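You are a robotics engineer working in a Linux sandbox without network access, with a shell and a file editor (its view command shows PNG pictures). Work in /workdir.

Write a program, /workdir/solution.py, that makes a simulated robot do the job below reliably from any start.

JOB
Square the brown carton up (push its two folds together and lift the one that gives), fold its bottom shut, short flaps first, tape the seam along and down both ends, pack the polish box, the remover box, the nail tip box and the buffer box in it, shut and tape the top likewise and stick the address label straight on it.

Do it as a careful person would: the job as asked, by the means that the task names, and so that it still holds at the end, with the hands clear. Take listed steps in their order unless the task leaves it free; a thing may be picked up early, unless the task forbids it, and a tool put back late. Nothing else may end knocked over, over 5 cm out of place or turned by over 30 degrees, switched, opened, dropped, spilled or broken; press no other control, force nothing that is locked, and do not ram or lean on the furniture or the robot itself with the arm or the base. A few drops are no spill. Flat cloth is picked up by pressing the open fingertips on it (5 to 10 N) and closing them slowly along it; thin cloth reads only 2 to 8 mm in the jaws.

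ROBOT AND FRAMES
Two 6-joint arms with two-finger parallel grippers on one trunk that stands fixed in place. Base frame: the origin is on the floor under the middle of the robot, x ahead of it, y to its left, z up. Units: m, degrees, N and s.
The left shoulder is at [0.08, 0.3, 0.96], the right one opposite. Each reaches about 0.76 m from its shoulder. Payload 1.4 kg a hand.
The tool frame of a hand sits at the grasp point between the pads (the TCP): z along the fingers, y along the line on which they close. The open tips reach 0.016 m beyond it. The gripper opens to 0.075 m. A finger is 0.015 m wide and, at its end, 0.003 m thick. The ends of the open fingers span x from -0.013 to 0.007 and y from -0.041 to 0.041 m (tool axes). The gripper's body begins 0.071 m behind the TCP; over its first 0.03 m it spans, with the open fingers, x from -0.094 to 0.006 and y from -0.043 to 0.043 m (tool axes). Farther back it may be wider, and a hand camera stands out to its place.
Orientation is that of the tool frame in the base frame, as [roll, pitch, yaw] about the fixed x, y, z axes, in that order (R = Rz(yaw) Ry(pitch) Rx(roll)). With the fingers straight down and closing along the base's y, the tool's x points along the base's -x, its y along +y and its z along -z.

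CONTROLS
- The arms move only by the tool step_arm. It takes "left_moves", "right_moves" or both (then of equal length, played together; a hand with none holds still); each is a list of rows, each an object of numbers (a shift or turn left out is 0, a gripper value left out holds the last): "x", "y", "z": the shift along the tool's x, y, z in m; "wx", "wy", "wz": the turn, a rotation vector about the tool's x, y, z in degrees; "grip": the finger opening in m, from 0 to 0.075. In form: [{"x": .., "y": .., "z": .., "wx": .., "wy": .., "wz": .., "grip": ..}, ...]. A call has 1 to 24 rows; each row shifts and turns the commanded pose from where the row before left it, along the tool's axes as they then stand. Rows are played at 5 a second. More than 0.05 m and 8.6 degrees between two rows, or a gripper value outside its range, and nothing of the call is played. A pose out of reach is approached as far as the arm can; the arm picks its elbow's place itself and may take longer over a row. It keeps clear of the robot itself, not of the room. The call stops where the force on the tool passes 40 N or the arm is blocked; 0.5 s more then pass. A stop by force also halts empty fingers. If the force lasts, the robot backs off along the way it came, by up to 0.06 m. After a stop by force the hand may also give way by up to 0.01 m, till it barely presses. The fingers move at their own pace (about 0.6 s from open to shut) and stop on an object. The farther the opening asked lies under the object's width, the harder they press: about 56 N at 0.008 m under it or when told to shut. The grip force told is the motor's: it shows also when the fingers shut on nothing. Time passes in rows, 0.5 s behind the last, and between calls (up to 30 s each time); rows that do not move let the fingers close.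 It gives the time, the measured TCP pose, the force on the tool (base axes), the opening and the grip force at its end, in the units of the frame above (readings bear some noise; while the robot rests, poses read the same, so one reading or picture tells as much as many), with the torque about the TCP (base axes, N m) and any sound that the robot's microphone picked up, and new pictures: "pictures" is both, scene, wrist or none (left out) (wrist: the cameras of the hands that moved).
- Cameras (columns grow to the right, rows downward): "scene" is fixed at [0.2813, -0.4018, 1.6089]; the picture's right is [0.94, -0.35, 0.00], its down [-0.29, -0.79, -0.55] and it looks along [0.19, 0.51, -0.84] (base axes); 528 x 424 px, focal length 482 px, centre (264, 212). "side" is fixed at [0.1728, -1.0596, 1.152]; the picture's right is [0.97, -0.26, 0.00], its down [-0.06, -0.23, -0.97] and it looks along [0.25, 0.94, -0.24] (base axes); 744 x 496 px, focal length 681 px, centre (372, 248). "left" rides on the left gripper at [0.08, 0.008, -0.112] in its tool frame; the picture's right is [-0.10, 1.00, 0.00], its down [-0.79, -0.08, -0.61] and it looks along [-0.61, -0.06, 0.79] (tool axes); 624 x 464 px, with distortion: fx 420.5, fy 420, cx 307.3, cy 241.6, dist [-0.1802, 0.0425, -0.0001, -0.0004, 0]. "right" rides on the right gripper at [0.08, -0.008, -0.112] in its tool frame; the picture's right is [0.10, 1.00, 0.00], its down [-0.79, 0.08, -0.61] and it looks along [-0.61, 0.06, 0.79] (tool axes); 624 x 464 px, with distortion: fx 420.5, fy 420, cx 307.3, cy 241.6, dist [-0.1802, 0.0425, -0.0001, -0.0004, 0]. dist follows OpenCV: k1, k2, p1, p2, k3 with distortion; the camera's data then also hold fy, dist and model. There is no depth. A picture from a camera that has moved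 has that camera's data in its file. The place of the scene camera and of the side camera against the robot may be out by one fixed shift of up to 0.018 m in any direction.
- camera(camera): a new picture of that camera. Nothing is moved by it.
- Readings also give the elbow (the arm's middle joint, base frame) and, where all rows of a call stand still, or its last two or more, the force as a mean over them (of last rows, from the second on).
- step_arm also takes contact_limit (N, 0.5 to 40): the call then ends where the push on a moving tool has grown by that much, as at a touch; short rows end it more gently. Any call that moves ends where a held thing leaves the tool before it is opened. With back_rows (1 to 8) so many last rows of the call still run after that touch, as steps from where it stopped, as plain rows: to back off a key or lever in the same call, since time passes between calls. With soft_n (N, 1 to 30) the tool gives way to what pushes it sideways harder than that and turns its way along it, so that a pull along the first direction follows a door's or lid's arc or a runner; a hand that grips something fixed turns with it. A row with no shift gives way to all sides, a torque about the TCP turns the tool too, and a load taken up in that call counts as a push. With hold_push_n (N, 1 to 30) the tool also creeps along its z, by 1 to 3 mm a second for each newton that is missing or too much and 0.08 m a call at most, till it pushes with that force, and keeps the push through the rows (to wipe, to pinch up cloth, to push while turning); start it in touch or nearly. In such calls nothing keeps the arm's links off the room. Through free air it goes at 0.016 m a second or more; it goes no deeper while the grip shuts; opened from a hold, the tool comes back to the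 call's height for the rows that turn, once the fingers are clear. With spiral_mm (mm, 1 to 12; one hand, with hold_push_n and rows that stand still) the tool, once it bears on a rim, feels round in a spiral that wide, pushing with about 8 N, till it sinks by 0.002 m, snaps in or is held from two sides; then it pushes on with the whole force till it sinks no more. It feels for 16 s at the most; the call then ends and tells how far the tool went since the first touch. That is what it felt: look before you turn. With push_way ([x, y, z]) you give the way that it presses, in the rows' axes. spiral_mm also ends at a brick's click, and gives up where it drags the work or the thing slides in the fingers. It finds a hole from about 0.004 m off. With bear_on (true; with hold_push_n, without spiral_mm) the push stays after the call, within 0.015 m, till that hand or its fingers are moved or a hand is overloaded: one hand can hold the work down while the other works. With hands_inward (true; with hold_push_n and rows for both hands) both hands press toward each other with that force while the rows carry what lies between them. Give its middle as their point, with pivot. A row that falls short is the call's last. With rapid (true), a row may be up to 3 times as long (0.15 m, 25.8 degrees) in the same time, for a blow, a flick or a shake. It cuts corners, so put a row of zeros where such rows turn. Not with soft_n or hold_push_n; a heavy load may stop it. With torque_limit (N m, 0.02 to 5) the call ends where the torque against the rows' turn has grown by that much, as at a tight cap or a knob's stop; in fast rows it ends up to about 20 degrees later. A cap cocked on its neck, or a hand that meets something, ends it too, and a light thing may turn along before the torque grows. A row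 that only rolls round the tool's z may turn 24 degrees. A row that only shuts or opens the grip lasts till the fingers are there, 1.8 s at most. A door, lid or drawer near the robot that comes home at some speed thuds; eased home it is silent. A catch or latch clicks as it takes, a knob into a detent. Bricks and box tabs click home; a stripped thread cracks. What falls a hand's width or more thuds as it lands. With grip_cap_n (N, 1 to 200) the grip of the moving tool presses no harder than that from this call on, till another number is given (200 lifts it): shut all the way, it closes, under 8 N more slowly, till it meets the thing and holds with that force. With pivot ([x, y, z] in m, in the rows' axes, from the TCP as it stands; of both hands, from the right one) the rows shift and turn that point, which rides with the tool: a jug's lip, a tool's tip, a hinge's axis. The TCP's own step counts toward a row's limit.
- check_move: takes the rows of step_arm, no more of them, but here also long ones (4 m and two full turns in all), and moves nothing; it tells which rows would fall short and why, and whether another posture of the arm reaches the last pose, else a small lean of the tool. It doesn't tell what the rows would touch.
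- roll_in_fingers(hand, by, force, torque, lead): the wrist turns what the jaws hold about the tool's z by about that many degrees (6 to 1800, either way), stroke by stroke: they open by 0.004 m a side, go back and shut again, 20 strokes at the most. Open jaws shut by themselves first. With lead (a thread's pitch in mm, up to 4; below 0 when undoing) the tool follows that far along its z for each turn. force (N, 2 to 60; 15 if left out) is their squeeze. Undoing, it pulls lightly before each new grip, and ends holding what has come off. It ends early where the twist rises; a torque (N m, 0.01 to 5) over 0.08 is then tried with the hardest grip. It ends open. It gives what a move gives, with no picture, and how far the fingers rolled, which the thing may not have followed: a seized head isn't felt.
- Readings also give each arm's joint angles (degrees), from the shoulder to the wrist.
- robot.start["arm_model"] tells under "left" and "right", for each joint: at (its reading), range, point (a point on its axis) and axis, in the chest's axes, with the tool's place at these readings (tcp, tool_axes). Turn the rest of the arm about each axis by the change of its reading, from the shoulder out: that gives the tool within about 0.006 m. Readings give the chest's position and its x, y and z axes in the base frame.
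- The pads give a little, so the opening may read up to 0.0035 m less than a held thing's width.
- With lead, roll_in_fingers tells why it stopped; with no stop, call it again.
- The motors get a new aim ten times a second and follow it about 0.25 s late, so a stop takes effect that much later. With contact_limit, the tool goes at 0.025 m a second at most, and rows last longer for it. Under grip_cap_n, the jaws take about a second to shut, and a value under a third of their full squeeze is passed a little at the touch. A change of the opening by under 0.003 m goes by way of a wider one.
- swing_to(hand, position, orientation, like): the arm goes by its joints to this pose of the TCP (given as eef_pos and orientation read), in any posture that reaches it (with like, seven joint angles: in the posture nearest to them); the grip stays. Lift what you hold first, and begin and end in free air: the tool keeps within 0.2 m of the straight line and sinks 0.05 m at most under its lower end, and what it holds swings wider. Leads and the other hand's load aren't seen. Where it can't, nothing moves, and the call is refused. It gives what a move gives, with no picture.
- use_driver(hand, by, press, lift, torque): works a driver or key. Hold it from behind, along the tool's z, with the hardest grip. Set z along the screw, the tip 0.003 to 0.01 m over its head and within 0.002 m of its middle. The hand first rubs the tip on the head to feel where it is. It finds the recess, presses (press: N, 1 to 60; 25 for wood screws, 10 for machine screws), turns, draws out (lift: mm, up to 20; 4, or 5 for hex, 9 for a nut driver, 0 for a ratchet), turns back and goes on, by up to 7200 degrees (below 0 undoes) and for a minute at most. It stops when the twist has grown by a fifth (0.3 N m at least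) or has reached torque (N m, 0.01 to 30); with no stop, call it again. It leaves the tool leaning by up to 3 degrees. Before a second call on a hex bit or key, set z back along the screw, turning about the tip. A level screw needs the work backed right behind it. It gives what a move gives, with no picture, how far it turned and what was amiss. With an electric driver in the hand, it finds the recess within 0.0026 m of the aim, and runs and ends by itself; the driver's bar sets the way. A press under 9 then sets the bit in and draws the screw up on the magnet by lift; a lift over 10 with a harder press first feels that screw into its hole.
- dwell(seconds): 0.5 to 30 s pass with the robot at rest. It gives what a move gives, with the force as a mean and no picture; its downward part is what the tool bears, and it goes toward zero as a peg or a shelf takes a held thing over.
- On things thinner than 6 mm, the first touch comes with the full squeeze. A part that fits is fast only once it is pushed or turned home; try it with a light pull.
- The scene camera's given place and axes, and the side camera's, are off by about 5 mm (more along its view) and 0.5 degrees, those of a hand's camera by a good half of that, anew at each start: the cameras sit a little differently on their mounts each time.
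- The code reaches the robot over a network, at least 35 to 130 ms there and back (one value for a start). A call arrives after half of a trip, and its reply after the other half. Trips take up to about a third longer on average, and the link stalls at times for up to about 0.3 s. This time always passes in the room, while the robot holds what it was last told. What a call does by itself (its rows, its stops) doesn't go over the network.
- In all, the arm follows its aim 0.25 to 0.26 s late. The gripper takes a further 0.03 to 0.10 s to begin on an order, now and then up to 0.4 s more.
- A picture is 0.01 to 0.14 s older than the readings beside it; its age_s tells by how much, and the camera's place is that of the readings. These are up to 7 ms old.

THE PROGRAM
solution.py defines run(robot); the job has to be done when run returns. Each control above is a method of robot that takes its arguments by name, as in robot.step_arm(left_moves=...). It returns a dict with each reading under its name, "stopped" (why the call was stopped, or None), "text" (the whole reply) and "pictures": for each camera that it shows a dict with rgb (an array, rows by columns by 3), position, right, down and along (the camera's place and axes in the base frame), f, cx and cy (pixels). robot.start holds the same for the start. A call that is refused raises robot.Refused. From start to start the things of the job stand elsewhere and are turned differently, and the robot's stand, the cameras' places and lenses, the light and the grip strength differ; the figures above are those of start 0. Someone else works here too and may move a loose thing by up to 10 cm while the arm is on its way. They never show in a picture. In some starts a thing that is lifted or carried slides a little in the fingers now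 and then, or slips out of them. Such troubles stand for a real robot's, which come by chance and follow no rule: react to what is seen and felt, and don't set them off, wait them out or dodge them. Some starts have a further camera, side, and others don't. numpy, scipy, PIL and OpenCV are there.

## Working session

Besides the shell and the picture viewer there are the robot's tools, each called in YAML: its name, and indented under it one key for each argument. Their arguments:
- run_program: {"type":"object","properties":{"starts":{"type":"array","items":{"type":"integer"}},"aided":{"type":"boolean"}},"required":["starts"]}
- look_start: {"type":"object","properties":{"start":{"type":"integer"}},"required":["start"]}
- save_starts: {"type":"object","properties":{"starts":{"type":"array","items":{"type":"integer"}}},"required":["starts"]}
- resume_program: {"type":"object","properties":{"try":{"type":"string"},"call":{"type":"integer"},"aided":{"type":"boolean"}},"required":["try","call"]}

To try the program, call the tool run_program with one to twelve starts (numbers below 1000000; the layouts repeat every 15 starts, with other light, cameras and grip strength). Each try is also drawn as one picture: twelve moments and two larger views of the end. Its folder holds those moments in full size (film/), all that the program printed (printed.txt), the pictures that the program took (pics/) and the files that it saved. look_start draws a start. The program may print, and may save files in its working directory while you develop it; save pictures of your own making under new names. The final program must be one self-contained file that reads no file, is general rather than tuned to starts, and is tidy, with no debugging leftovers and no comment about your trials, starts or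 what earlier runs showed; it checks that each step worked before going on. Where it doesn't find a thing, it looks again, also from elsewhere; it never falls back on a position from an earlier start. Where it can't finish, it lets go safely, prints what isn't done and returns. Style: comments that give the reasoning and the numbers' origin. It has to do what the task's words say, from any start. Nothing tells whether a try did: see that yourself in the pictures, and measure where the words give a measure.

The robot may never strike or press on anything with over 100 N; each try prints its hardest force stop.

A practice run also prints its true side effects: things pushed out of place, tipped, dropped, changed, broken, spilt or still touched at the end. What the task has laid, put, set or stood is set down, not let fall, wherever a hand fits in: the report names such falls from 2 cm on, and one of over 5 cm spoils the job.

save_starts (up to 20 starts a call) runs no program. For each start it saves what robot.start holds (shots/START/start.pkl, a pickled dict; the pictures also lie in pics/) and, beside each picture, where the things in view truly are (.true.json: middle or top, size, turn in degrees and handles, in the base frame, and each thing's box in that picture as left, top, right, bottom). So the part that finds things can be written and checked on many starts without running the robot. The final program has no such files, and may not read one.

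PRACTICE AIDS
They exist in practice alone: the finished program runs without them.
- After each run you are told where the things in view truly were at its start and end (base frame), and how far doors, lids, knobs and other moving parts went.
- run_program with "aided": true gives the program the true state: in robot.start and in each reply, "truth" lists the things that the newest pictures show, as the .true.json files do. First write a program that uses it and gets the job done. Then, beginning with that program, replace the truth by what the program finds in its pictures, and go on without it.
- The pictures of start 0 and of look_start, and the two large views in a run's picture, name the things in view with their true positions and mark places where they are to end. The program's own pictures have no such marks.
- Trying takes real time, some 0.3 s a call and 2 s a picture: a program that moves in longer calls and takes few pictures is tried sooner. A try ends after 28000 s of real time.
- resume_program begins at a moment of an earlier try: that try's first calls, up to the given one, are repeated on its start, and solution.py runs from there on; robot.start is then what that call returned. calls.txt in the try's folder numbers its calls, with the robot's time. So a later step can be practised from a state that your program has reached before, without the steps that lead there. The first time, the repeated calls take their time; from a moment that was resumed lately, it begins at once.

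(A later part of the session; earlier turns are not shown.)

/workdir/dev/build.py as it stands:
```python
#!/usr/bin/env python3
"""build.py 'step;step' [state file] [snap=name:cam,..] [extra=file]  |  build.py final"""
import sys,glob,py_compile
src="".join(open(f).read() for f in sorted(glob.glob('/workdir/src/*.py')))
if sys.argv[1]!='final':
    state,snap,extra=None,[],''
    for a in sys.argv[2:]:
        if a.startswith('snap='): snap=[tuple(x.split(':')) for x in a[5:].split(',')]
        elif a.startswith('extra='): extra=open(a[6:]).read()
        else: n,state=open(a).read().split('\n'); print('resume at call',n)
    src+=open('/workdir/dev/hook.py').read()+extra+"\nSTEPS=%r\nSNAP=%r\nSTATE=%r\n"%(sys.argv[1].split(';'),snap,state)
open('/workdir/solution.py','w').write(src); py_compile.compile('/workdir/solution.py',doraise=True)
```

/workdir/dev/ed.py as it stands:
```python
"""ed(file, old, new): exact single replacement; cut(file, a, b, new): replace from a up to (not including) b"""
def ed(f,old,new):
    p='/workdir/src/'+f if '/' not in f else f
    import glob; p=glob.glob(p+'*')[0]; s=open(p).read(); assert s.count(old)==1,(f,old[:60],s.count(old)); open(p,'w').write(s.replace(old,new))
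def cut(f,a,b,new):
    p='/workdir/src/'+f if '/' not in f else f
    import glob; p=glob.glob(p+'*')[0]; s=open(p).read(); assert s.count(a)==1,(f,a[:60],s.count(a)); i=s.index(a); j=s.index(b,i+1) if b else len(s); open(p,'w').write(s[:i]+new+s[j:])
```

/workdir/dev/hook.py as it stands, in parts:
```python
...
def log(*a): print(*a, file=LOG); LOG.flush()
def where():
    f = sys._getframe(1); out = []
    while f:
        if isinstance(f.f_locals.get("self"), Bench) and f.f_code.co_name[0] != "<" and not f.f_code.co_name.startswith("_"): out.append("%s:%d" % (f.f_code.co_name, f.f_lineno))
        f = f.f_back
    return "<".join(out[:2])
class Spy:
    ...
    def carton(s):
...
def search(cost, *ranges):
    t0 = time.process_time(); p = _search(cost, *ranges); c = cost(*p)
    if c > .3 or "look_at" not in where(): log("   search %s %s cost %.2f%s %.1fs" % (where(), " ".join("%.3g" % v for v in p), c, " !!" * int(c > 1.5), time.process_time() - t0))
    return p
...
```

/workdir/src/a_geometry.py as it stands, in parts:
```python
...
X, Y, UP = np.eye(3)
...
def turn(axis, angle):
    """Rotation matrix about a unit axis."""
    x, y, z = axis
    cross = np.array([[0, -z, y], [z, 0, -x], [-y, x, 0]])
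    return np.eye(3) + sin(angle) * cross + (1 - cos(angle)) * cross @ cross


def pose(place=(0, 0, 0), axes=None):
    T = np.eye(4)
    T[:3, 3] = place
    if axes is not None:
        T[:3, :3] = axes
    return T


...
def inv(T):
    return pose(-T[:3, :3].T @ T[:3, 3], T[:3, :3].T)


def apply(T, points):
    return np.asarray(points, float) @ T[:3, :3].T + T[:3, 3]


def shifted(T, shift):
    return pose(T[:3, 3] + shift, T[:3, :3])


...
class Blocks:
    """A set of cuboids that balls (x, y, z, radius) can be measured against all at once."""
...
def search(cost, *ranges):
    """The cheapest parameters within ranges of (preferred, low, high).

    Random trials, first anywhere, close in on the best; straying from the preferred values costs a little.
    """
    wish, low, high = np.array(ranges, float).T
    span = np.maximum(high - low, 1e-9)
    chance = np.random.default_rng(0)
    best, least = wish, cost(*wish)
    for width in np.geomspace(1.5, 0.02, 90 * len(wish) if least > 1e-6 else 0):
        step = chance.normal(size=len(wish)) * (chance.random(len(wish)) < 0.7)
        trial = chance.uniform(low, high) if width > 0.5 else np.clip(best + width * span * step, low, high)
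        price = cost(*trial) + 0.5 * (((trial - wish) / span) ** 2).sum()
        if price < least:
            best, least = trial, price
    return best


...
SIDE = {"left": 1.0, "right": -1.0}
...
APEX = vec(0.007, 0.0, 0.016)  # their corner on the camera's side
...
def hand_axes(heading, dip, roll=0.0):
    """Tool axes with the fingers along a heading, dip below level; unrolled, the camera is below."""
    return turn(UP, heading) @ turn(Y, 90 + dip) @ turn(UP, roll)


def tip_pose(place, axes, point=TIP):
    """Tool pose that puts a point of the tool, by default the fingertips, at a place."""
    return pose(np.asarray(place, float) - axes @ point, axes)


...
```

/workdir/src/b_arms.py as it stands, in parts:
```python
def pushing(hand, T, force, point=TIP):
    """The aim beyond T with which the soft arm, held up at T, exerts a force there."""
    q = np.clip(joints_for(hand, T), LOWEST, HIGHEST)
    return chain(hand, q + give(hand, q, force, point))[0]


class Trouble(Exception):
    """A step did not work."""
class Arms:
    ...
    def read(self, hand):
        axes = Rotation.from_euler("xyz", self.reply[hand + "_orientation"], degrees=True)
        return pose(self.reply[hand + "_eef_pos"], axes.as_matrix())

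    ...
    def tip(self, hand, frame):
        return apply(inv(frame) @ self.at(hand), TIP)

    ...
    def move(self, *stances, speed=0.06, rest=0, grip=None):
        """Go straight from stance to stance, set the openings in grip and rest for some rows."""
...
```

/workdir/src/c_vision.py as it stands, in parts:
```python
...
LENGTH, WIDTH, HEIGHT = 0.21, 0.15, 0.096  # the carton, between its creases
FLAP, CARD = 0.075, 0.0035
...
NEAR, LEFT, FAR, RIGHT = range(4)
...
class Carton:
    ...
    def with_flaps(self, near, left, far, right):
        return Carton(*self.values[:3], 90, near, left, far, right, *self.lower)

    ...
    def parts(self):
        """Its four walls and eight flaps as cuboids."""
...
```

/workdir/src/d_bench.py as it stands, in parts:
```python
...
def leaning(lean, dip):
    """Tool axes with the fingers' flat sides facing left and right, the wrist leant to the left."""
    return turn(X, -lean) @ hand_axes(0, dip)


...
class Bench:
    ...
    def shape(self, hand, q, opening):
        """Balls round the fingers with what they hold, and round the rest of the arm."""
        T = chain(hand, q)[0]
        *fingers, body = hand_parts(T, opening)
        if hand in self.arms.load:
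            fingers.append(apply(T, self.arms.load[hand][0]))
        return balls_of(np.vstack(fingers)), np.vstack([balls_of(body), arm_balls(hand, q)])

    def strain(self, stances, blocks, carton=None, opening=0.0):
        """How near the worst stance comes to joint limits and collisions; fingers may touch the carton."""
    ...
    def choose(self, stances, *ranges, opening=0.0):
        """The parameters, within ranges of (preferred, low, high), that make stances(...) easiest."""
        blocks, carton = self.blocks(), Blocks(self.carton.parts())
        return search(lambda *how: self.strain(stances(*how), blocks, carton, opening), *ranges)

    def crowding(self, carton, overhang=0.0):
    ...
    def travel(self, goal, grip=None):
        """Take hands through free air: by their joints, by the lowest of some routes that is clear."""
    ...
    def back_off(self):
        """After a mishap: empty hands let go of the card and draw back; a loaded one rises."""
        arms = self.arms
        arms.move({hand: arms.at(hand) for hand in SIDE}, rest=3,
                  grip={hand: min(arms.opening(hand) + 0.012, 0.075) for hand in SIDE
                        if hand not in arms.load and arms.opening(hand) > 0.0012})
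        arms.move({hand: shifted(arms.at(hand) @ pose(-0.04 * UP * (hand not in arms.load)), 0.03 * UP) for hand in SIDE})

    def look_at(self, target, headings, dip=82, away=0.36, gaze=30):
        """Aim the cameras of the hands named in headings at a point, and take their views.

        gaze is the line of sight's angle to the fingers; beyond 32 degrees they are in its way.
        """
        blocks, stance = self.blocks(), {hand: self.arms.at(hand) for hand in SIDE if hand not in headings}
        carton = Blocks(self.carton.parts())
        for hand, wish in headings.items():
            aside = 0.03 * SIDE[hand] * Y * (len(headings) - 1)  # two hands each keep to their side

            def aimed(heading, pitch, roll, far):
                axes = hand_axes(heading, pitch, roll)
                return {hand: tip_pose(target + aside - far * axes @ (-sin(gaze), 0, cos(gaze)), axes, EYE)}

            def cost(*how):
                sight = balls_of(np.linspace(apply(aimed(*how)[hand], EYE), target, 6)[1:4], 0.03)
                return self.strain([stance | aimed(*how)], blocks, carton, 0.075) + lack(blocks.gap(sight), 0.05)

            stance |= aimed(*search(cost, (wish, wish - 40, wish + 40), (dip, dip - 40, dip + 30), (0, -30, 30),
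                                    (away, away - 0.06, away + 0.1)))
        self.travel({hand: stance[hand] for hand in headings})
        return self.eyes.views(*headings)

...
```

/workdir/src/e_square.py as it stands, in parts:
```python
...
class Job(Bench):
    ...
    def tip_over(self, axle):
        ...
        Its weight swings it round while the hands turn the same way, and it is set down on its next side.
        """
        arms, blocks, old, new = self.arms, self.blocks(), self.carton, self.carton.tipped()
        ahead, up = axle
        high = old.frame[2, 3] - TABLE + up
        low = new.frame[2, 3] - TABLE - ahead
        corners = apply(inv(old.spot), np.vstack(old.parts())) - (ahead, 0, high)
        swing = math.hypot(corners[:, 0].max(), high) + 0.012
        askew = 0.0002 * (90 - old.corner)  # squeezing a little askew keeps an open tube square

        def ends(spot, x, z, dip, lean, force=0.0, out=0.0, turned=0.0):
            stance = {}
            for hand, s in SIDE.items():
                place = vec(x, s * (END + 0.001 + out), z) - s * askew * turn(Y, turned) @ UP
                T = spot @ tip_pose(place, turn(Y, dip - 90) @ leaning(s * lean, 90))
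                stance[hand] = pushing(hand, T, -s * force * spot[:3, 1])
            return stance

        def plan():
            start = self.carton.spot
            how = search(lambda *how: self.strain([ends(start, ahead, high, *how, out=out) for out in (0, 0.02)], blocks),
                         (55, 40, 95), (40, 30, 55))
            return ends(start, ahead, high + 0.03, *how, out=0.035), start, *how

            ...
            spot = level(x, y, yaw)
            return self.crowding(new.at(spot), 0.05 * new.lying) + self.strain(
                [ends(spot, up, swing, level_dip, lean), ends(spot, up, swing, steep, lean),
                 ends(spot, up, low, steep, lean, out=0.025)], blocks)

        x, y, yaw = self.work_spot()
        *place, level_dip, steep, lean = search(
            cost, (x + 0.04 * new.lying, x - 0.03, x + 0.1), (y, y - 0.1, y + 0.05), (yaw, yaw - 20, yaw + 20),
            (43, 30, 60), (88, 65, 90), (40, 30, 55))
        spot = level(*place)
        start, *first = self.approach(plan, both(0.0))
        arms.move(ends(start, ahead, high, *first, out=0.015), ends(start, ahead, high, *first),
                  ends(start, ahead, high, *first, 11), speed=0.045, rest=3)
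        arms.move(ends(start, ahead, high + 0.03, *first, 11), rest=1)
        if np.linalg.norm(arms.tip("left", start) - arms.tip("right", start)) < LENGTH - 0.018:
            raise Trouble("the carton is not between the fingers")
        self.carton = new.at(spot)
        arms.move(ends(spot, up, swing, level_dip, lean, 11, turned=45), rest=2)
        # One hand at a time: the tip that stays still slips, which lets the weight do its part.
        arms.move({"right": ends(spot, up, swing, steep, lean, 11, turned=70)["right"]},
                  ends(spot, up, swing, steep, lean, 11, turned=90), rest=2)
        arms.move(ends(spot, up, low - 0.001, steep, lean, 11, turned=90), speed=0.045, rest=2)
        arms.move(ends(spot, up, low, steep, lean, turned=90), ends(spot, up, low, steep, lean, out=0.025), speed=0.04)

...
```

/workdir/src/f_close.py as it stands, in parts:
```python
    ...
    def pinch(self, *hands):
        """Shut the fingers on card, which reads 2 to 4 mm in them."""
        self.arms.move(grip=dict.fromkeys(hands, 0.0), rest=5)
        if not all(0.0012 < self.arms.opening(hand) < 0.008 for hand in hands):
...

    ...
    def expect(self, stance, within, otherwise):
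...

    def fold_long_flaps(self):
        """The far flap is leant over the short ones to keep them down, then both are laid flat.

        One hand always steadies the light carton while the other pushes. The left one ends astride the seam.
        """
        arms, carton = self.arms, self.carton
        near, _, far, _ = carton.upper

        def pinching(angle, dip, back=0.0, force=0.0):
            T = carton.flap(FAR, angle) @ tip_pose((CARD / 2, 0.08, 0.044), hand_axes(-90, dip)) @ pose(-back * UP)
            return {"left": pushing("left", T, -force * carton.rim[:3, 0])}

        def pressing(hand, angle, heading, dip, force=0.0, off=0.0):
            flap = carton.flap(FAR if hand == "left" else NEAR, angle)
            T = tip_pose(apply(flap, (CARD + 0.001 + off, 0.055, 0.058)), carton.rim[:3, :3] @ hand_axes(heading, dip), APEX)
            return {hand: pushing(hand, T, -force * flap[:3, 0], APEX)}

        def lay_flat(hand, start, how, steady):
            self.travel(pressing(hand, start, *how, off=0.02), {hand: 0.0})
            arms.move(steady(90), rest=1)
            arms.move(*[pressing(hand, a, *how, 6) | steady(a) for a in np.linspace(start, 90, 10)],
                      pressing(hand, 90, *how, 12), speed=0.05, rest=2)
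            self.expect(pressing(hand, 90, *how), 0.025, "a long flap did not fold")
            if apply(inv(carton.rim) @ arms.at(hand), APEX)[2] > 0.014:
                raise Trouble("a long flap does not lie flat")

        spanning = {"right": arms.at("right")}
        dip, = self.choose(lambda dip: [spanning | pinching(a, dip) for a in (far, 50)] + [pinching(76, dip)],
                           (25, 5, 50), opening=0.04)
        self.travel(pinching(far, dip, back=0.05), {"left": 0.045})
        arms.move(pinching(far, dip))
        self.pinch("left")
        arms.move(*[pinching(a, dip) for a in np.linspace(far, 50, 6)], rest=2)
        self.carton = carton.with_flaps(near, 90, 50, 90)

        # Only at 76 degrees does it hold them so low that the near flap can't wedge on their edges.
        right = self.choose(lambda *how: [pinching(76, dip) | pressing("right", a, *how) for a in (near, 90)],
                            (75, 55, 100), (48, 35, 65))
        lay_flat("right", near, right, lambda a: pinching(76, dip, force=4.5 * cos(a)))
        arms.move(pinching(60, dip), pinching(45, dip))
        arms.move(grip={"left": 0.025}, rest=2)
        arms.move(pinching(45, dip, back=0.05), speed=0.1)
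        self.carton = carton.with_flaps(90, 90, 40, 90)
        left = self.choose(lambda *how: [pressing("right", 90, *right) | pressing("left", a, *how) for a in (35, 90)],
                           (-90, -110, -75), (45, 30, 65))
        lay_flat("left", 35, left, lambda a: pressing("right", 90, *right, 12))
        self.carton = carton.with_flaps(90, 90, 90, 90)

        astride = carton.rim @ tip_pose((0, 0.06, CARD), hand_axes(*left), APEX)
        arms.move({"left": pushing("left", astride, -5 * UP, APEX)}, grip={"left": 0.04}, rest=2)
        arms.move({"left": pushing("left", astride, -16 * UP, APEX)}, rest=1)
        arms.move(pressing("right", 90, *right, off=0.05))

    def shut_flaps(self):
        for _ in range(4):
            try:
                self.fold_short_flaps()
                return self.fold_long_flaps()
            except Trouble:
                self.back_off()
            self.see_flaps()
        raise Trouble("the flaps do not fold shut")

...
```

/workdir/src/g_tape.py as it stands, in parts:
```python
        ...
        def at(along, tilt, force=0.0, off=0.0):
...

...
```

```bash
cd /workdir && python3 - <<'E'
exec(open('/workdir/dev/ed.py').read())
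ed('e_','askew = 0.0002 * (90 - old.corner)  # squeezing a little askew keeps an open tube square','askew = 0.0003 * (98 - old.corner)  # squeezing a little askew keeps an open tube from folding back')
ed('e_','''                T = spot @ tip_pose(place, turn(Y, dip - 90) @ leaning(s * lean, 90))
                stance[hand] = pushing(hand, T, -s * force * spot[:3, 1])
''','''                # Rolled so that only a corner touches, which the carton can swing on.
                T = spot @ tip_pose(place, turn(Y, dip - 90) @ leaning(s * lean, 90) @ turn(UP, -15 * s), APEX)
                stance[hand] = pushing(hand, T, -s * force * spot[:3, 1])
''')
cut('e_','''        arms.move(ends(start, ahead, high, *first, out=0.015)''','''        arms.move(ends(spot, up, low, steep, lean, turned=90)''','''        arms.move(ends(start, ahead, high, *first, out=0.015), ends(start, ahead, high, *first),
                  ends(start, ahead, high, *first, 8), speed=0.045, rest=3)
        arms.move(ends(start, ahead, high + 0.03, *first, 8), rest=1)
        if np.linalg.norm(arms.tip("left", start) - arms.tip("right", start)) < LENGTH - 0.004:
            raise Trouble("the carton is not between the fingers")
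        self.carton = new.at(spot)
        arms.move(ends(spot, up, swing, level_dip, lean, 8, turned=60), ends(spot, up, swing, steep, lean, 8, turned=90), rest=3)
        arms.move(ends(spot, up, low, steep, lean, 7, turned=90), speed=0.045, rest=1)
''')
ed('e_','''for out in (0, 0.02)], blocks),
                         (55, 40, 95), (40, 30, 55))''','''for out in (0, 0.02)], blocks,
                                                  Blocks(self.carton.parts())), (55, 40, 95), (40, 30, 55))''')
ed('e_','(43, 30, 60), (88, 65, 90), (40, 30, 55))','(50, 30, 60), (82, 60, 90), (40, 33, 55))')
cut('d_','        arms.move({hand: shifted(arms.at(hand) @ pose(-0.04','    def look_at','''        drawn = {hand: arms.at(hand) @ pose(-0.055 * UP * (hand not in arms.load)) for hand in SIDE}
        arms.move(drawn, {hand: shifted(T, 0.03 * UP) for hand, T in drawn.items()})

''')
ed('a_','''            best, least = trial, price
    return best
''','''            best, least = trial, price
    return best
''')
ed('d_','''        return search(lambda *how: self.strain(stances(*how), blocks, carton, opening), *ranges)
''','''        how = search(lambda *how: self.strain(stances(*how), blocks, carton, opening), *ranges)
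        if self.strain(stances(*how), blocks, carton, opening) > 30:
            raise Trouble("the hands can't get at the work")
        return how
''')
cut('f_','    def fold_long_flaps','        astride = carton.rim','''    def fold_long_flaps(self):
        """The left hand leans the far flap over the short ones, the right hand the near one; then each is laid flat.

        They are pinched to be bent, as a push would shove the light carton. The left hand ends astride the seam.
        """
        arms, sides = self.arms, {"left": FAR, "right": NEAR}

        def pinching(hand, angle, dip, back=0.0):
            T = self.carton.flap(sides[hand], angle) @ tip_pose((CARD / 2, 0.08, 0.044), hand_axes(-90, dip))
            return {hand: T @ pose(-back * UP)}

        def pressing(hand, angle, heading, dip, force=0.0, off=0.0):
            flap = self.carton.flap(sides[hand], angle)
            T = tip_pose(apply(flap, (CARD + 0.001 + off, 0.055, 0.058)), self.carton.rim[:3, :3] @ hand_axes(heading, dip), APEX)
            return {hand: pushing(hand, T, -force * UP, APEX)}

        def note(hand, angle):
            self.carton = self.carton.with_flaps(*np.where(np.arange(4) == sides[hand], angle, self.carton.upper))

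        def bend(hand, angle):
            start = self.carton.upper[sides[hand]]
            arms.move(*[pinching(hand, a, dips[hand]) for a in np.linspace(start, angle, 6)], rest=2)
            note(hand, angle)

        def take_hold(hand):
            start, others = self.carton.upper[sides[hand]], {each: arms.at(each) for each in SIDE}
            dips[hand], = self.choose(lambda dip: [others | pinching(hand, a, dip) for a in (start, 50)]
                                      + [pinching(hand, 74, dip), pinching(hand, start, dip, 0.05)], (15, -12, 50), opening=0.04)
            self.travel(pinching(hand, start, dips[hand], 0.05), {hand: 0.045})
            arms.move(pinching(hand, start, dips[hand]))
            self.pinch(hand)

        def lay_flat(hand):
            bend(hand, 42)  # where it rests by itself
            arms.move(grip={hand: 0.025}, rest=2)
            arms.move(pinching(hand, 42, dips[hand], 0.05), speed=0.1)
            heading, others = -90 * SIDE[hand], {each: arms.at(each) for each in SIDE}
            how = self.choose(lambda *how: [others | pressing(hand, a, *how) for a in (42, 90)],
                              (heading, heading - 20, heading + 15), (45, 30, 65))
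            self.travel(pressing(hand, 42, *how, off=0.025), {hand: 0.0})
            arms.move(*[pressing(hand, a, *how, a / 15) for a in range(42, 91, 8)], pressing(hand, 90, *how, 12), speed=0.05, rest=2)
            note(hand, 90)
            self.expect(pressing(hand, 90, *how), 0.025, "a long flap did not fold")
            if apply(inv(self.carton.rim) @ arms.at(hand), APEX)[2] > 0.014:
                raise Trouble("a long flap does not lie flat")
            return how

        dips = {}
        take_hold("left")
        bend("left", 52)
        take_hold("right")
        bend("left", 72)  # only now are the short flaps so low that the near one can't wedge on their edges
        bend("right", 74)
        arms.move(pinching("right", 74, dips["right"]), rest=12)
        lay_flat("right")
        how = lay_flat("left")

''')
cut('f_','        astride = carton.rim','    def shut_flaps','''        astride = self.carton.rim @ tip_pose((0, 0.06, CARD), hand_axes(*how), APEX)
        arms.move({"left": pushing("left", astride, -5 * UP, APEX)}, grip={"left": 0.04}, rest=2)
        arms.move({"left": pushing("left", astride, -16 * UP, APEX)}, rest=1)
        arms.move({"right": shifted(arms.at("right"), 0.05 * UP)})

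''')
E
cat > dev/lg.sh <<'E'
#!/bin/bash
# lg.sh RUN_startN [from-regex] [max lines] [width] [lines after first TROUBLE]
f=/workdir/runs/$1/log.txt
awk -v p="${2:-.}" '$0 ~ p {s=1} s' $f | grep -v -e 'sighting' -e '^  File' -e '^    ' -e '^[~^ ]*$' -e 'search.*cost 0\.[0-4]' | awk '!/^#[0-9]* t[0-9]* travel/ || /STOP|reach/' | awk -v k=${5:-3} '/^TROUBLE/ && !t {t=NR} !t || NR<=t+k' | sed -E 's/ [bflr][BT]-?[012]\b//g; s/<[a-z_]+:[0-9]+//; s/ w0\b//g; s/ r-?0\b//; s/ t[0-9]+ / /; s/ e\[(-?[0-3] ?){3}\]//g; s/ F\[(-?[0-3] ?){3}\]//g; s/ [0-9.]+s( true|$)/\1/; s/ bB90 fB90 lB90 rB90/ B90/; s/ bT90 fT90 lT90 rT90/ T90/; s/ +/ /g; s/\b0\././g' | head -${3:-60} | cut -c1-${4:-180}
E
dev/build.py 'stand_bottom_up;fold_short_flaps;fold_long_flaps;tape_seam' runs/052_start0/state_square_up.txt snap=roll:side,take_gun:side,put_gun_back:side
```

```text
resume at call 62
```

resume_program:
  try: "052_start0"
  call: 62
  aided: true

```text
start 0: the program ran to its end; ended at 393 s after 155 calls; force stops 0; side effects: none; picture: runs/054_start0/film.png
truly, at the start (base frame, m): brown carton middle [0.474, 0.01, 0.742], turned -90.0 degrees; polish box middle [0.404, 0.431, 0.763], turned -95.0 degrees; brown carton inside top [0.432, 0.01, 0.818], turned -90.0 degrees; remover box middle [0.486, 0.424, 0.765], turned -95.0 degrees; nail tip box middle [0.394, 0.309, 0.757], turned -95.0 degrees; buffer box middle [0.476, 0.302, 0.759], turned -95.0 degrees; address label middle [0.59, 0.341, 0.821], turned -95.0 degrees; brown carton front bottom flap middle [0.388, 0.01, 0.742], turned to 0.0 degrees (shut 90.0, open 0.0); brown carton left bottom flap middle [0.392, 0.04, 0.748], turned to 0.0 degrees (shut 90.0, open 0.0); brown carton back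 bottom flap middle [0.388, -0.14, 0.751], turned to 0.0 degrees (shut 90.0, open 0.0); brown carton right bottom flap middle [0.392, -0.17, 0.744], turned to -0.0 degrees (shut 90.0, open 0.0); brown carton left wall middle [0.474, 0.04, 0.748], turned to 2.0 degrees (shut 90.0, open 0.0); brown carton back wall middle [0.475, -0.14, 0.751], turned to 178.0 degrees (shut 90.0, open 0.0); brown carton right wall middle [0.475, -0.17, 0.744], turned to 2.0 degrees (shut 90.0, open 0.0); green work board middle [0.524, 0.366, 0.743], turned -95.0 degrees; brown carton left top flap middle [0.557, 0.04, 0.748], turned to 0.0 degrees (shut 90.0, open 0.0)
truly, at the end (base frame, m): brown carton middle [0.338, 0.0, 0.864], turned -87.0 degrees; polish box middle [0.404, 0.431, 0.763], turned -95.0 degrees; brown carton inside top [0.415, 0.004, 0.906], turned -87.0 degrees; remover box middle [0.486, 0.424, 0.765], turned -95.0 degrees; nail tip box middle [0.394, 0.309, 0.757], turned -95.0 degrees; buffer box middle [0.476, 0.302, 0.759], turned -95.0 degrees; address label middle [0.59, 0.341, 0.821], turned -95.0 degrees; brown carton left bottom flap middle [0.411, 0.072, 0.908], turned to 89.7 degrees (shut 90.0, open 0.0); brown carton right bottom flap middle [0.419, -0.065, 0.908], turned to 89.7 degrees (shut 90.0, open 0.0); brown carton right wall middle [0.421, -0.103, 0.864], turned to 89.5 degrees (shut 90.0, open 0.0); brown carton left wall middle [0.409, 0.11, 0.864], turned to 89.5 degrees (shut 90.0, open 0.0); brown carton front bottom flap middle [0.376, 0.002, 0.912], turned to 90.0 degrees (shut 90.0, open 0.0); brown carton back bottom flap middle [0.454, 0.005, 0.912], turned to 89.8 degrees (shut 90.0, open 0.0); brown carton right top flap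 middle [0.421, -0.103, 0.782], turned to -0.0 degrees (shut 90.0, open 0.0); brown carton left top flap middle [0.409, 0.11, 0.782], turned to -0.0 degrees (shut 90.0, open 0.0); brown carton back wall middle [0.492, 0.007, 0.864], turned to 90.5 degrees (shut 90.0, open 0.0)
truly, parts that move: brown carton front bottom flap turns from 90 (shut) to 0 (open) degrees: 0 at the start, -1.1 to 90.3 on the way, 90 at the end; brown carton left bottom flap turns from 90 (shut) to 0 (open) degrees: 0 at the start, -0.7 to 100.2 on the way, 89.7 at the end; brown carton back bottom flap turns from 90 (shut) to 0 (open) degrees: 0 at the start, -1.2 to 90.3 on the way, 89.8 at the end; brown carton right bottom flap turns from 90 (shut) to 0 (open) degrees: -0 at the start, -1.3 to 100.5 on the way, 89.7 at the end; brown carton left wall turns from 90 (shut) to 0 (open) degrees: 2 at the start, 2 to 90.3 on the way, 89.5 at the end; brown carton back wall turns from 90 (shut) to 0 (open) degrees: 178 at the start, 89.7 to 178 on the way, 90.5 at the end; brown carton right wall turns from 90 (shut) to 0 (open) degrees: 2 at the start, 2 to 90.3 on the way, 89.5 at the end; brown carton left top flap turns from 90 (shut) to 0 (open) degrees: 0 at the start, 0 to 0 on the way, -0 at the end
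C[0.415 0.004 0.864] y3 p90 r0 w90 bB90 fB90 lB90 rB90 fT1 lT-0 rT-0
```

```bash
cd /workdir; dev/lg.sh 054_start0 stand_bottom 110
```

```text
== stand_bottom_up (call 62)
 fit1 fit_carton:819 card m0.96 .481 -.001 .0 true C[.475 .002 .818] y0 p0 w86
#67 tip_over:1212 L[.453 .108 .82 ] e[4 10 -8] F[0 8 0] R[.454 -.109 .827] e[4 -11 -8] F[0 -7 0] | C[.475 .003 .818] y0 p0 w86 
#68 tip_over:1214 L[.452 .108 .845] e[3 9 -13] F[0 7 -1] R[.455 -.109 .857] e[5 -11 -8] F[-1 -8 -2] | C[.474 .003 .838] y1 p7 r-3 w86 
#69 tip_over:1218 L[.437 .099 .933] R[.445 -.101 .933] | C[.443 .016 .88 ] y10 p24 r-12 w59 
#70 tip_over:1219 L[.437 .099 .902] R[.445 -.101 .904] | C[.44 .037 .816] y16 p0 w73 
#71 tip_over:1220 L[.443 .135 .889] R[.444 -.136 .897] | C[.44 .037 .816] y16 p-0 w73 
 fit2 fit_carton:819 card m0.66 .428 .045 10.3 105.5 14.4 30.8 24.5 10.1 -26.0 -11.1 true C[.44 .037 .816] y16 p0 w73
 fit3 fit_carton:819 card m0.95 .444 .036 16.1 72.9 -1.5 .5 3.1 .9 true C[.44 .037 .816] y16 p0 w73
 fit4 fit_carton:819 card m0.95 .445 .035 15.6 true C[.44 .037 .816] y16 p0 w73
#80 tip_over:1212 L[.39 .133 .811] e[-3 11 -13] F[-4 9 2] R[.453 -.079 .827] e[12 -12 -7] F[3 -8 0] | C[.443 .037 .816] y16 p0 w75 
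#81 tip_over:1214 L[.391 .133 .842] e[-2 11 -13] F[-1 5 -1] R[.451 -.076 .857] e[10 -10 -8] F[2 -6 0] | C[.44 .037 .837] y15 p8 r-1 w89 
#82 tip_over:1218 L[.434 .108 .924] e[0 10 -9] F[0 5 0] R[.452 -.109 .924] e[3 -11 -9] F[-1 -5 -1] | C[.433 .003 .89 ] y3 p83 r1 w90 
#83 tip_over:1219 L[.434 .109 .895] e[0 9 -7] F[0 5 1] R[.453 -.109 .895] e[3 -9 -7] F[0 -4 1] | C[.429 .002 .864] y3 p90 w90 
#84 tip_over:1220 L[.444 .136 .886] R[.443 -.136 .902] | C[.429 .003 .864] y3 p90 w90 
 fit5 fit_carton:819 card m0.94 .434 .002 2.5 90.3 -1.1 -1.3 -.9 -2.2 -.3 -.0 true C[.429 .003 .864] y3 p90 w90
 fit6 fit_carton:819 card m0.47 .459 .014 5.6 95.6 30.2 8.7 -11.5 1.4 true C[.429 .003 .864] y3 p90 w90
== fold_short_flaps (call 88)
 fit7 fit_carton:819 card m0.96 .436 .001 2.0 -.5 .8 true C[.429 .003 .864] y3 p90 w90
#93 carry_by_short_flaps:1257 L[.428 .108 .952] w50 R[.439 -.106 .955] w50 | C[.429 .003 .864] y3 p90 w90 
#94 pinch:1239 L[.428 .11 .951] w2 R[.439 -.108 .953] w2 | C[.429 .005 .864] y3 p90 w90 
#95 carry_by_short_flaps:1259 L[.435 .109 .952] w2 R[.433 -.106 .954] w2 | C[.429 .004 .864] y-0 p90 w90 
#96 fold_short_flaps:1280 L[.434 .09 .96 ] w40 R[.432 -.088 .963] w39 | C[.428 .004 .864] y0 p90 w90 
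#97 fold_short_flaps:1285 L[.435 .044 .914] e[9 -1 6] F[1 2 4] w40 R[.434 -.042 .916] e[8 3 8] F[-1 -1 4] w40 | C[.43 .004 .864] y-0 p90 w89 lB100 rB100 
#98 fold_short_flaps:1288 L[.436 .071 .91 ] e[8 -8 10] | C[.429 .003 .864] y-0 p90 w89 lB95 rB100 
#99 fold_short_flaps:1289 R[.436 -.006 .925] e[3 -1 5] w75 | C[.429 .003 .864] y-0 p90 w89 lB95 rB95 
#100 fold_short_flaps:1290 R[.436 -.001 .911] e[3 -1 4] w75 | C[.429 .003 .864] y-0 p90 w89 lB95 rB94 
== fold_long_flaps (call 100)
#103 take_hold:1325 L[.514 .08 .954] w45 
#104 pinch:1239 L[.513 .08 .954] w3 | C[.431 .005 .864] y-0 p90 w88 lB94 rB93 
#105 bend:1317 L[.478 .08 .939] w3 | C[.428 .005 .864] y0 p90 w87 bB50 lB94 rB93 
 search choose:719 7.47 cost 2.90 !!
#108 take_hold:1325 R[.358 -.079 .956] w45 
#109 pinch:1239 R[.357 -.079 .956] w2 | C[.429 .004 .864] y0 p90 w87 bB50 lB85 rB89 
#110 bend:1317 L[.469 .079 .928] w3 | C[.428 .004 .865] y0 p90 w87 bB70 lB88 rB89 
#111 bend:1317 R[.404 -.079 .93 ] e[4 3 14] F[-2 -3 8] w3 | C[.432 .005 .865] y1 p90 r1 w88 bB73 fB70 lB89 rB89 
#112 fold_long_flaps:1349 R[.404 -.079 .93 ] e[4 3 14] F[-2 -2 7] w3 
#113 bend:1317 R[.388 -.079 .948] w3 | C[.43 .003 .864] y1 p90 w88 bB71 fB42 lB88 rB89 
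#114 lay_flat:1330 R[.388 -.08 .947] w24 | C[.429 .003 .864] y1 p90 w88 bB71 fB38 lB88 rB89 
#115 lay_flat:1331 R[.417 -.129 .931] w24 | C[.431 .001 .864] y1 p90 w90 bB71 fB38 lB88 rB89 
#117 lay_flat:1336 R[.41 -.048 .919] e[1 16 15] F[0 1 10] | C[.431 .001 .864] y1 p90 w90 bB71 fB90 lB90 rB90 
#118 bend:1317 L[.484 .08 .944] w3 | C[.431 .001 .864] y1 p90 w90 bB42 fB90 lB90 rB90 
#119 lay_flat:1330 L[.483 .079 .945] w25 | C[.431 .001 .864] y1 p90 w90 bB41 fB90 lB90 rB90 
#120 lay_flat:1331 L[.473 .128 .954] w25 
#122 lay_flat:1336 L[.458 .053 .916] e[14 -12 13] F[0 -2 8] | C[.431 .001 .864] y1 p90 w90 B90 
#123 fold_long_flaps:1354 L[.448 .054 .919] e[16 -7 6] F[4 -1 3] w40 | C[.426 .001 .864] y2 p90 w90 B90 fT3 
#124 fold_long_flaps:1355 L[.447 .058 .916] e[23 -18 18] F[3 0 11] w40 
#125 fold_long_flaps:1356 R[.408 -.048 .97 ] | C[.421 .001 .864] y2 p90 w90 B90 bT-3 fT7 
== tape_seam (call 125)
 fit8 fit_carton:819 card m0.95 .426 -.003 1.0 5.5 1.1 true C[.421 .001 .864] y2 p90 w90 B90 bT-3 fT7
taping -63 [[.0, .0, .0, .0, .0, .0, .0, .0], [8.0, 14.0, 32.5, 32.5, 48.8, 48.8, 53.5, 53.5]]
 fit9 seek:942 red m0.97 .384 -.376 -.3 true ([.39, -.372, .775], .0)
 fit10 seek:942 red m1.00 .400 -.376 179.7 true ([.39, -.372, .775], .0)
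#132 take_gun:1414 R[.387 -.375 .761] e[-2 3 4] w70 | C[.42 . .864] y2 p90 w90 B90 bT-3 
#134 take_gun:1415 R[.387 -.375 .761] w22 
#136 take_gun:1420 R[.52 -.377 .96 ] e[-7 1 -10] F[-1 -1 -4] w22 | C[.42 . .864] y2 p90 w90 B90 bT-3 
#138 take_gun:1420 R[.589 -.378 .983] e[-7 0 -17] w22 
#140 take_gun:1421 R[.589 -.378 .982] e[-7 0 -17] w22 
#142 take_gun:1424 R[.588 -.378 1.024] e[-8 1 -24] F[-1 0 -6] w22 
 fit11 measure_hold:1488 tape m0.49 -.013 -.007 11.1 true (None, None)
#148 roll:1504 R[.432 -.156 1.127] e[-4 -5 -15] F[0 -1 -4] w22 
 roller off [ 2 0 16] true handle,centre in gun frame [-.004 -.001 -.005] [ .09 .016 -.009] carton err [-.007 .004 .001]
#150 roll:1506 R[.432 -.157 1.108] e[4 7 15] w22 | C[.419 . .864] y2 p90 w90 B90 bT-4 heard: rip
 roller off [ 0 -3 -5] true handle,centre in gun frame [-.004 .002 -.006] [ .09 .019 -.009] carton err [-.007 .004 .001]
#152 roll:1508 R[.433 -.274 1.097] e[-2 -4 -3] w22 heard: rip, rip, rip
 roller off [ 0 -33 -29] true handle,centre in gun frame [-.003 .001 -.005] [ .09 .017 -.009] carton err [-.008 .004 .001]
#154 roll:1510 R[.434 -.261 1.129] e[0 -6 -9] F[0 -1 -5] w22 heard: rip
#156 roll:1502 R[.435 -.306 1.108] e[2 -6 -7] F[0 0 -4] w22 
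#158 roll:1504 R[.435 -.311 1.079] e[2 -6 -7] F[0 0 -4] w22 
 roller off [ 0 -12 3] true handle,centre in gun frame [-.003 -. -.005] [ .09 .017 -.008] carton err [-.008 .004 .001]
#160 roll:1506 R[.424 -.285 1.081] e[3 -7 -9] F[-1 0 -4] w22 | C[.418 . .864] y2 p90 w90 B90 bT-4 
 roller off [-24 30 25] true handle,centre in gun frame [-.004 -.002 -.005] [ .09 .015 -.008] carton err [-.008 .004 .001]
#162 roll:1508 R[.417 -.271 1.047] e[-4 6 9] w22 
 roller off [-41 62 70] true handle,centre in gun frame [-.004 . -.006] [ .09 .018 -.01 ] carton err [-.008 .004 .001]
#164 roll:1510 R[.422 -.291 1.048] e[-10 15 14] w22 
 search tape_seam:1529 -.0554 .0187 -11.1 17.3 cost 2.53 !!
 search tape_seam:1529 .0635 .0175 -107 31.3 cost 2.90 !!
#166 tape_seam:1531 R[.434 -.321 1.124] e[1 -4 -8] F[-2 0 -5] w22 
#167 tape_seam:1532 L[.44 .057 .945] w40 | C[.414 .004 .864] y3 p90 w90 B90 
 fit12 fit_carton:819 card m0.93 .422 .001 3.7 -.0 1.1 true C[.414 .004 .864] y3 p90 w90 B90
#172 tape_seam:1535 L[.367 .017 .918] e[17 -15 33] F[0 -1 14] | C[.415 .004 .864] y3 p90 w90 B90 
#173 tape_seam:1536 R[.403 .084 1.167] e[-12 -30 11] F[0 -2 -4] w22 right hand out of reach, approached as far as the arm can: row 22 (row 22: the arm can't take that pose from thi
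#174 tape_seam:1536 R[.409 .131 1.09 ] e[-5 -7 -14] w22 
#175 roll:1504 R[.414 .124 1.094] e[-5 -7 -16] w22 
 roller off [ -4 3 -10] true handle,centre in gun frame [ . .007 -.008] [ .094 .023 -.012] carton err [-.006 .003 .001]
#177 roll:1506 R[.417 .114 1.097] e[-3 27 -4] F[2 6 -3] w22 
 roller off [ 0 -10 -6] true handle,centre in gun frame [ . .011 -.008] [ .093 .027 -.013] carton err [-.006 .003 .001]
#179 roll:1508 R[.417 .087 1.145] e[-4 24 -4] F[1 6 -3] w22 heard: rip, rip
 roller off [ 0 -8 -7] true handle,centre in gun frame [-. .011 -.009] [ .093 .027 -.013] carton err [-.006 .003 .001]
#181 roll:1510 R[.412 .098 1.141] e[-6 -10 -17] w22 
#183 roll:1502 R[.423 .025 1.153] e[-7 -10 -25] w22 
#185 roll:1504 R[.426 -.005 1.16 ] e[-7 -9 -23] w22 
 roller off [ 1 0 11] true handle,centre in gun frame [-. .003 -.007] [ .094 .018 -.012] carton err [-.006 .003 .001]
#187 roll:1506 R[.425 -.009 1.145] e[9 9 17] F[-1 0 4] w22 heard: rip
 roller off [-1 -7 -5] true handle,centre in gun frame [-.003 .006 -.007] [ .09 .023 -.011] carton err [-.006 .003 .001]
#189 roll:1508 R[.429 -.121 1.142] e[4 9 11] F[1 1 4] w22 heard: rip
 roller off [-8 0 -5] true handle,centre in gun frame [-.003 .006 -.006] [ .091 .023 -.011] carton err [-.006 .003 .001]
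#191 roll:1510 R[.43 -.122 1.163] e[-9 -7 -19] F[-2 0 -6] w22 
#193 tape_seam:1538 R[.44 -.242 1.149] e[0 -8 -14] w22 heard: snap
#194 tape_seam:1539 L[.369 .017 .95 ] 
#197 put_gun_back:1437 R[.583 -.381 1.003] e[-13 -2 -23] F[-1 -1 -4] w22 
#199 put_gun_back:1439 R[.578 -.381 .993] e[-8 -3 -12] w22 
#201 put_gun_back:1440 R[.578 -.382 .993] e[-8 -3 -12] w22 
#203 put_gun_back:1441 R[.388 -.385 .828] e[-9 -7 -3] w23 | C[.415 .004 .864] y3 p90 w90 B90 
#205 put_gun_back:1441 R[.372 -.39 .751] e[-4 -12 3] F[-4 -3 12] w23 
#207 put_gun_back:1442 R[.372 -.389 .751] e[-4 -11 3] F[-5 -4 16] w22 
#209 put_gun_back:1443 R[.371 -.387 .75 ] e[-5 -9 2] F[-2 -1 6] w50 
#211 put_gun_back:1444 R[.338 -.38 .842] e[-8 -2 -1] w70 
 fit13 seek:942 red m0.97 .361 -.391 -1.1 true ([.369, -.386, .775], .0)
 fit14 seek:942 red m1.00 .378 -.391 179.3 true ([.369, -.386, .775], .0)
```

```bash
cd /workdir && ls runs/054_start0/fit0*.jpg | tail -3; python3 - <<'E'
import cv2,numpy as np,glob
d='/workdir/runs/054_start0/'
a=cv2.imread(d+'fit011.jpg')
ps=sorted(glob.glob(d+'pics/*.png'))[-3:]
b=np.hstack([cv2.resize(cv2.imread(p),(578,424)) for p in ps])
c=np.hstack([cv2.resize(cv2.imread(glob.glob(d+'pics/%d_side.png'%n)[0]),(578,385)) for n in (141,163,204)])
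w=min(a.shape[1],b.shape[1]); cv2.imwrite('/workdir/v/a.png',np.vstack([a[:,:w],b[:,:w],c[:,:w]]))
E
```

```text
runs/054_start0/fit013.jpg
runs/054_start0/fit014.jpg
runs/054_start0/fit015.jpgTraceback (most recent call last):
  File "<stdin>", line 6, in <module>
IndexError: list index out of range
```

View /workdir/v/a.png

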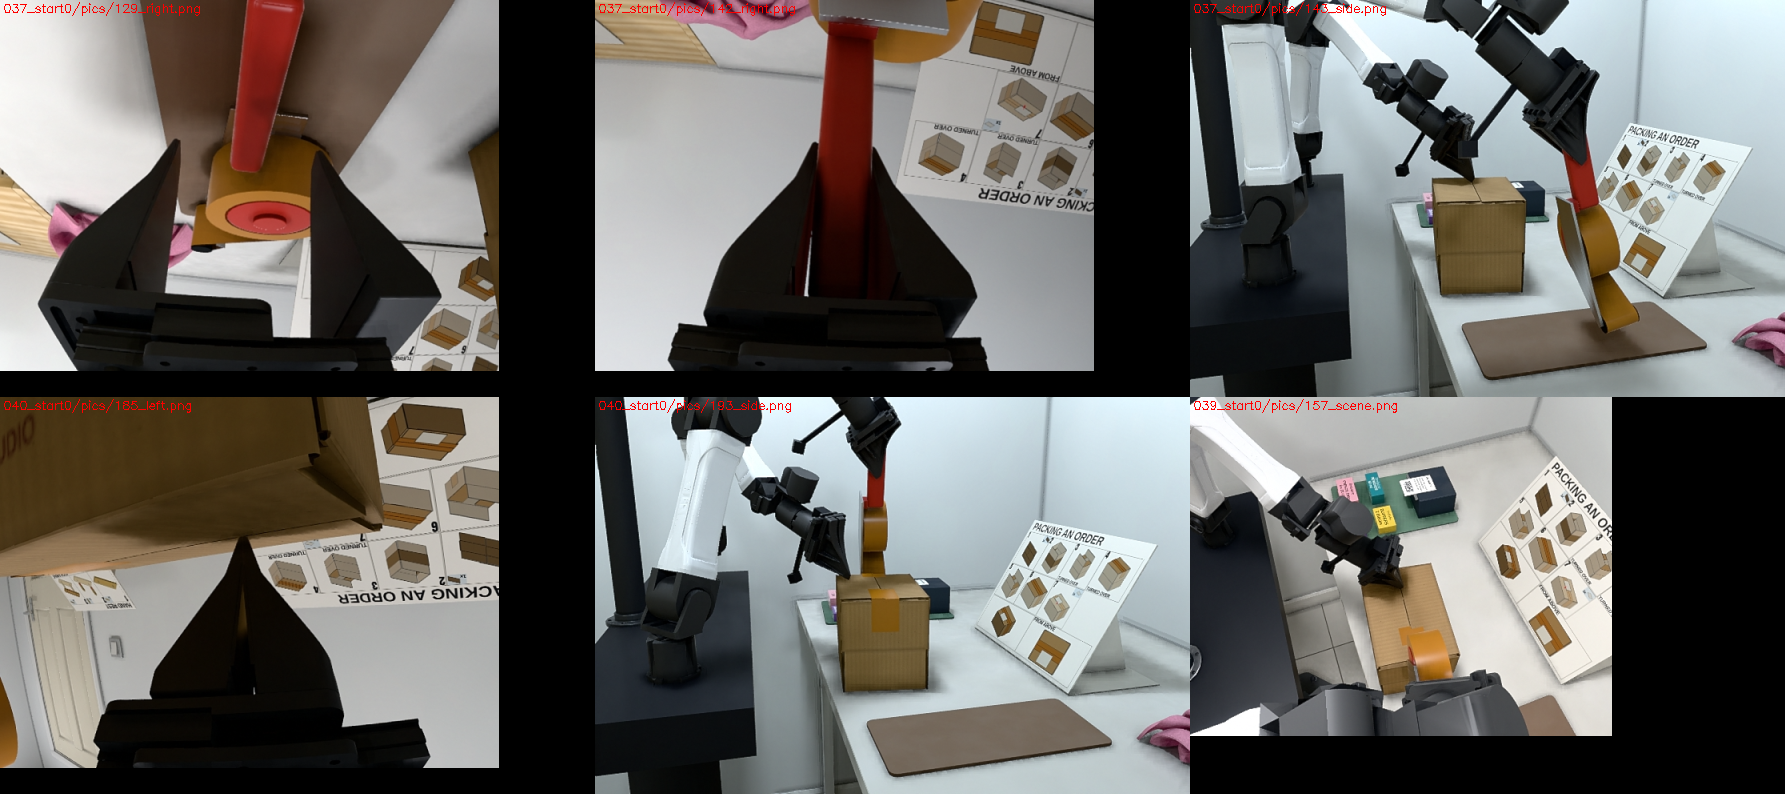

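```bash
cd /workdir && rm v/a.png; ls runs/054_start0/pics/*.png | xargs -n1 basename | tail -42 | tr '\n' ' '; python3 - <<'E'
import cv2,numpy as np,glob
d='/workdir/runs/054_start0/'
a=cv2.imread(d+'fit011.jpg')
ps=sorted(glob.glob(d+'pics/*.png'))[-3:]
b=np.hstack([cv2.resize(cv2.imread(p),(578,424)) for p in ps])
w=min(a.shape[1],b.shape[1]); cv2.imwrite('/workdir/v/a.png',np.vstack([a[:,:w],b[:,:w]]))
E
```

```text
161_side.png 164_side.png 166_side.png 168_side.png 170_side.png 172_left.png 173_scene.png 174_side.png 176_side.png 178_side.png 180_side.png 182_side.png 184_side.png 186_side.png 189_side.png 191_side.png 193_side.png 198_left.png 199_scene.png 200_side.png 205_side.png 207_side.png 209_side.png 212_side.png 214_side.png 216_side.png 218_side.png 220_side.png 222_side.png 227_side.png 229_side.png 231_side.png 233_side.png 235_side.png 237_side.png 239_side.png 241_side.png 243_side.png 244_right.png 247_left.png 248_right.png 249_scene.png 
```

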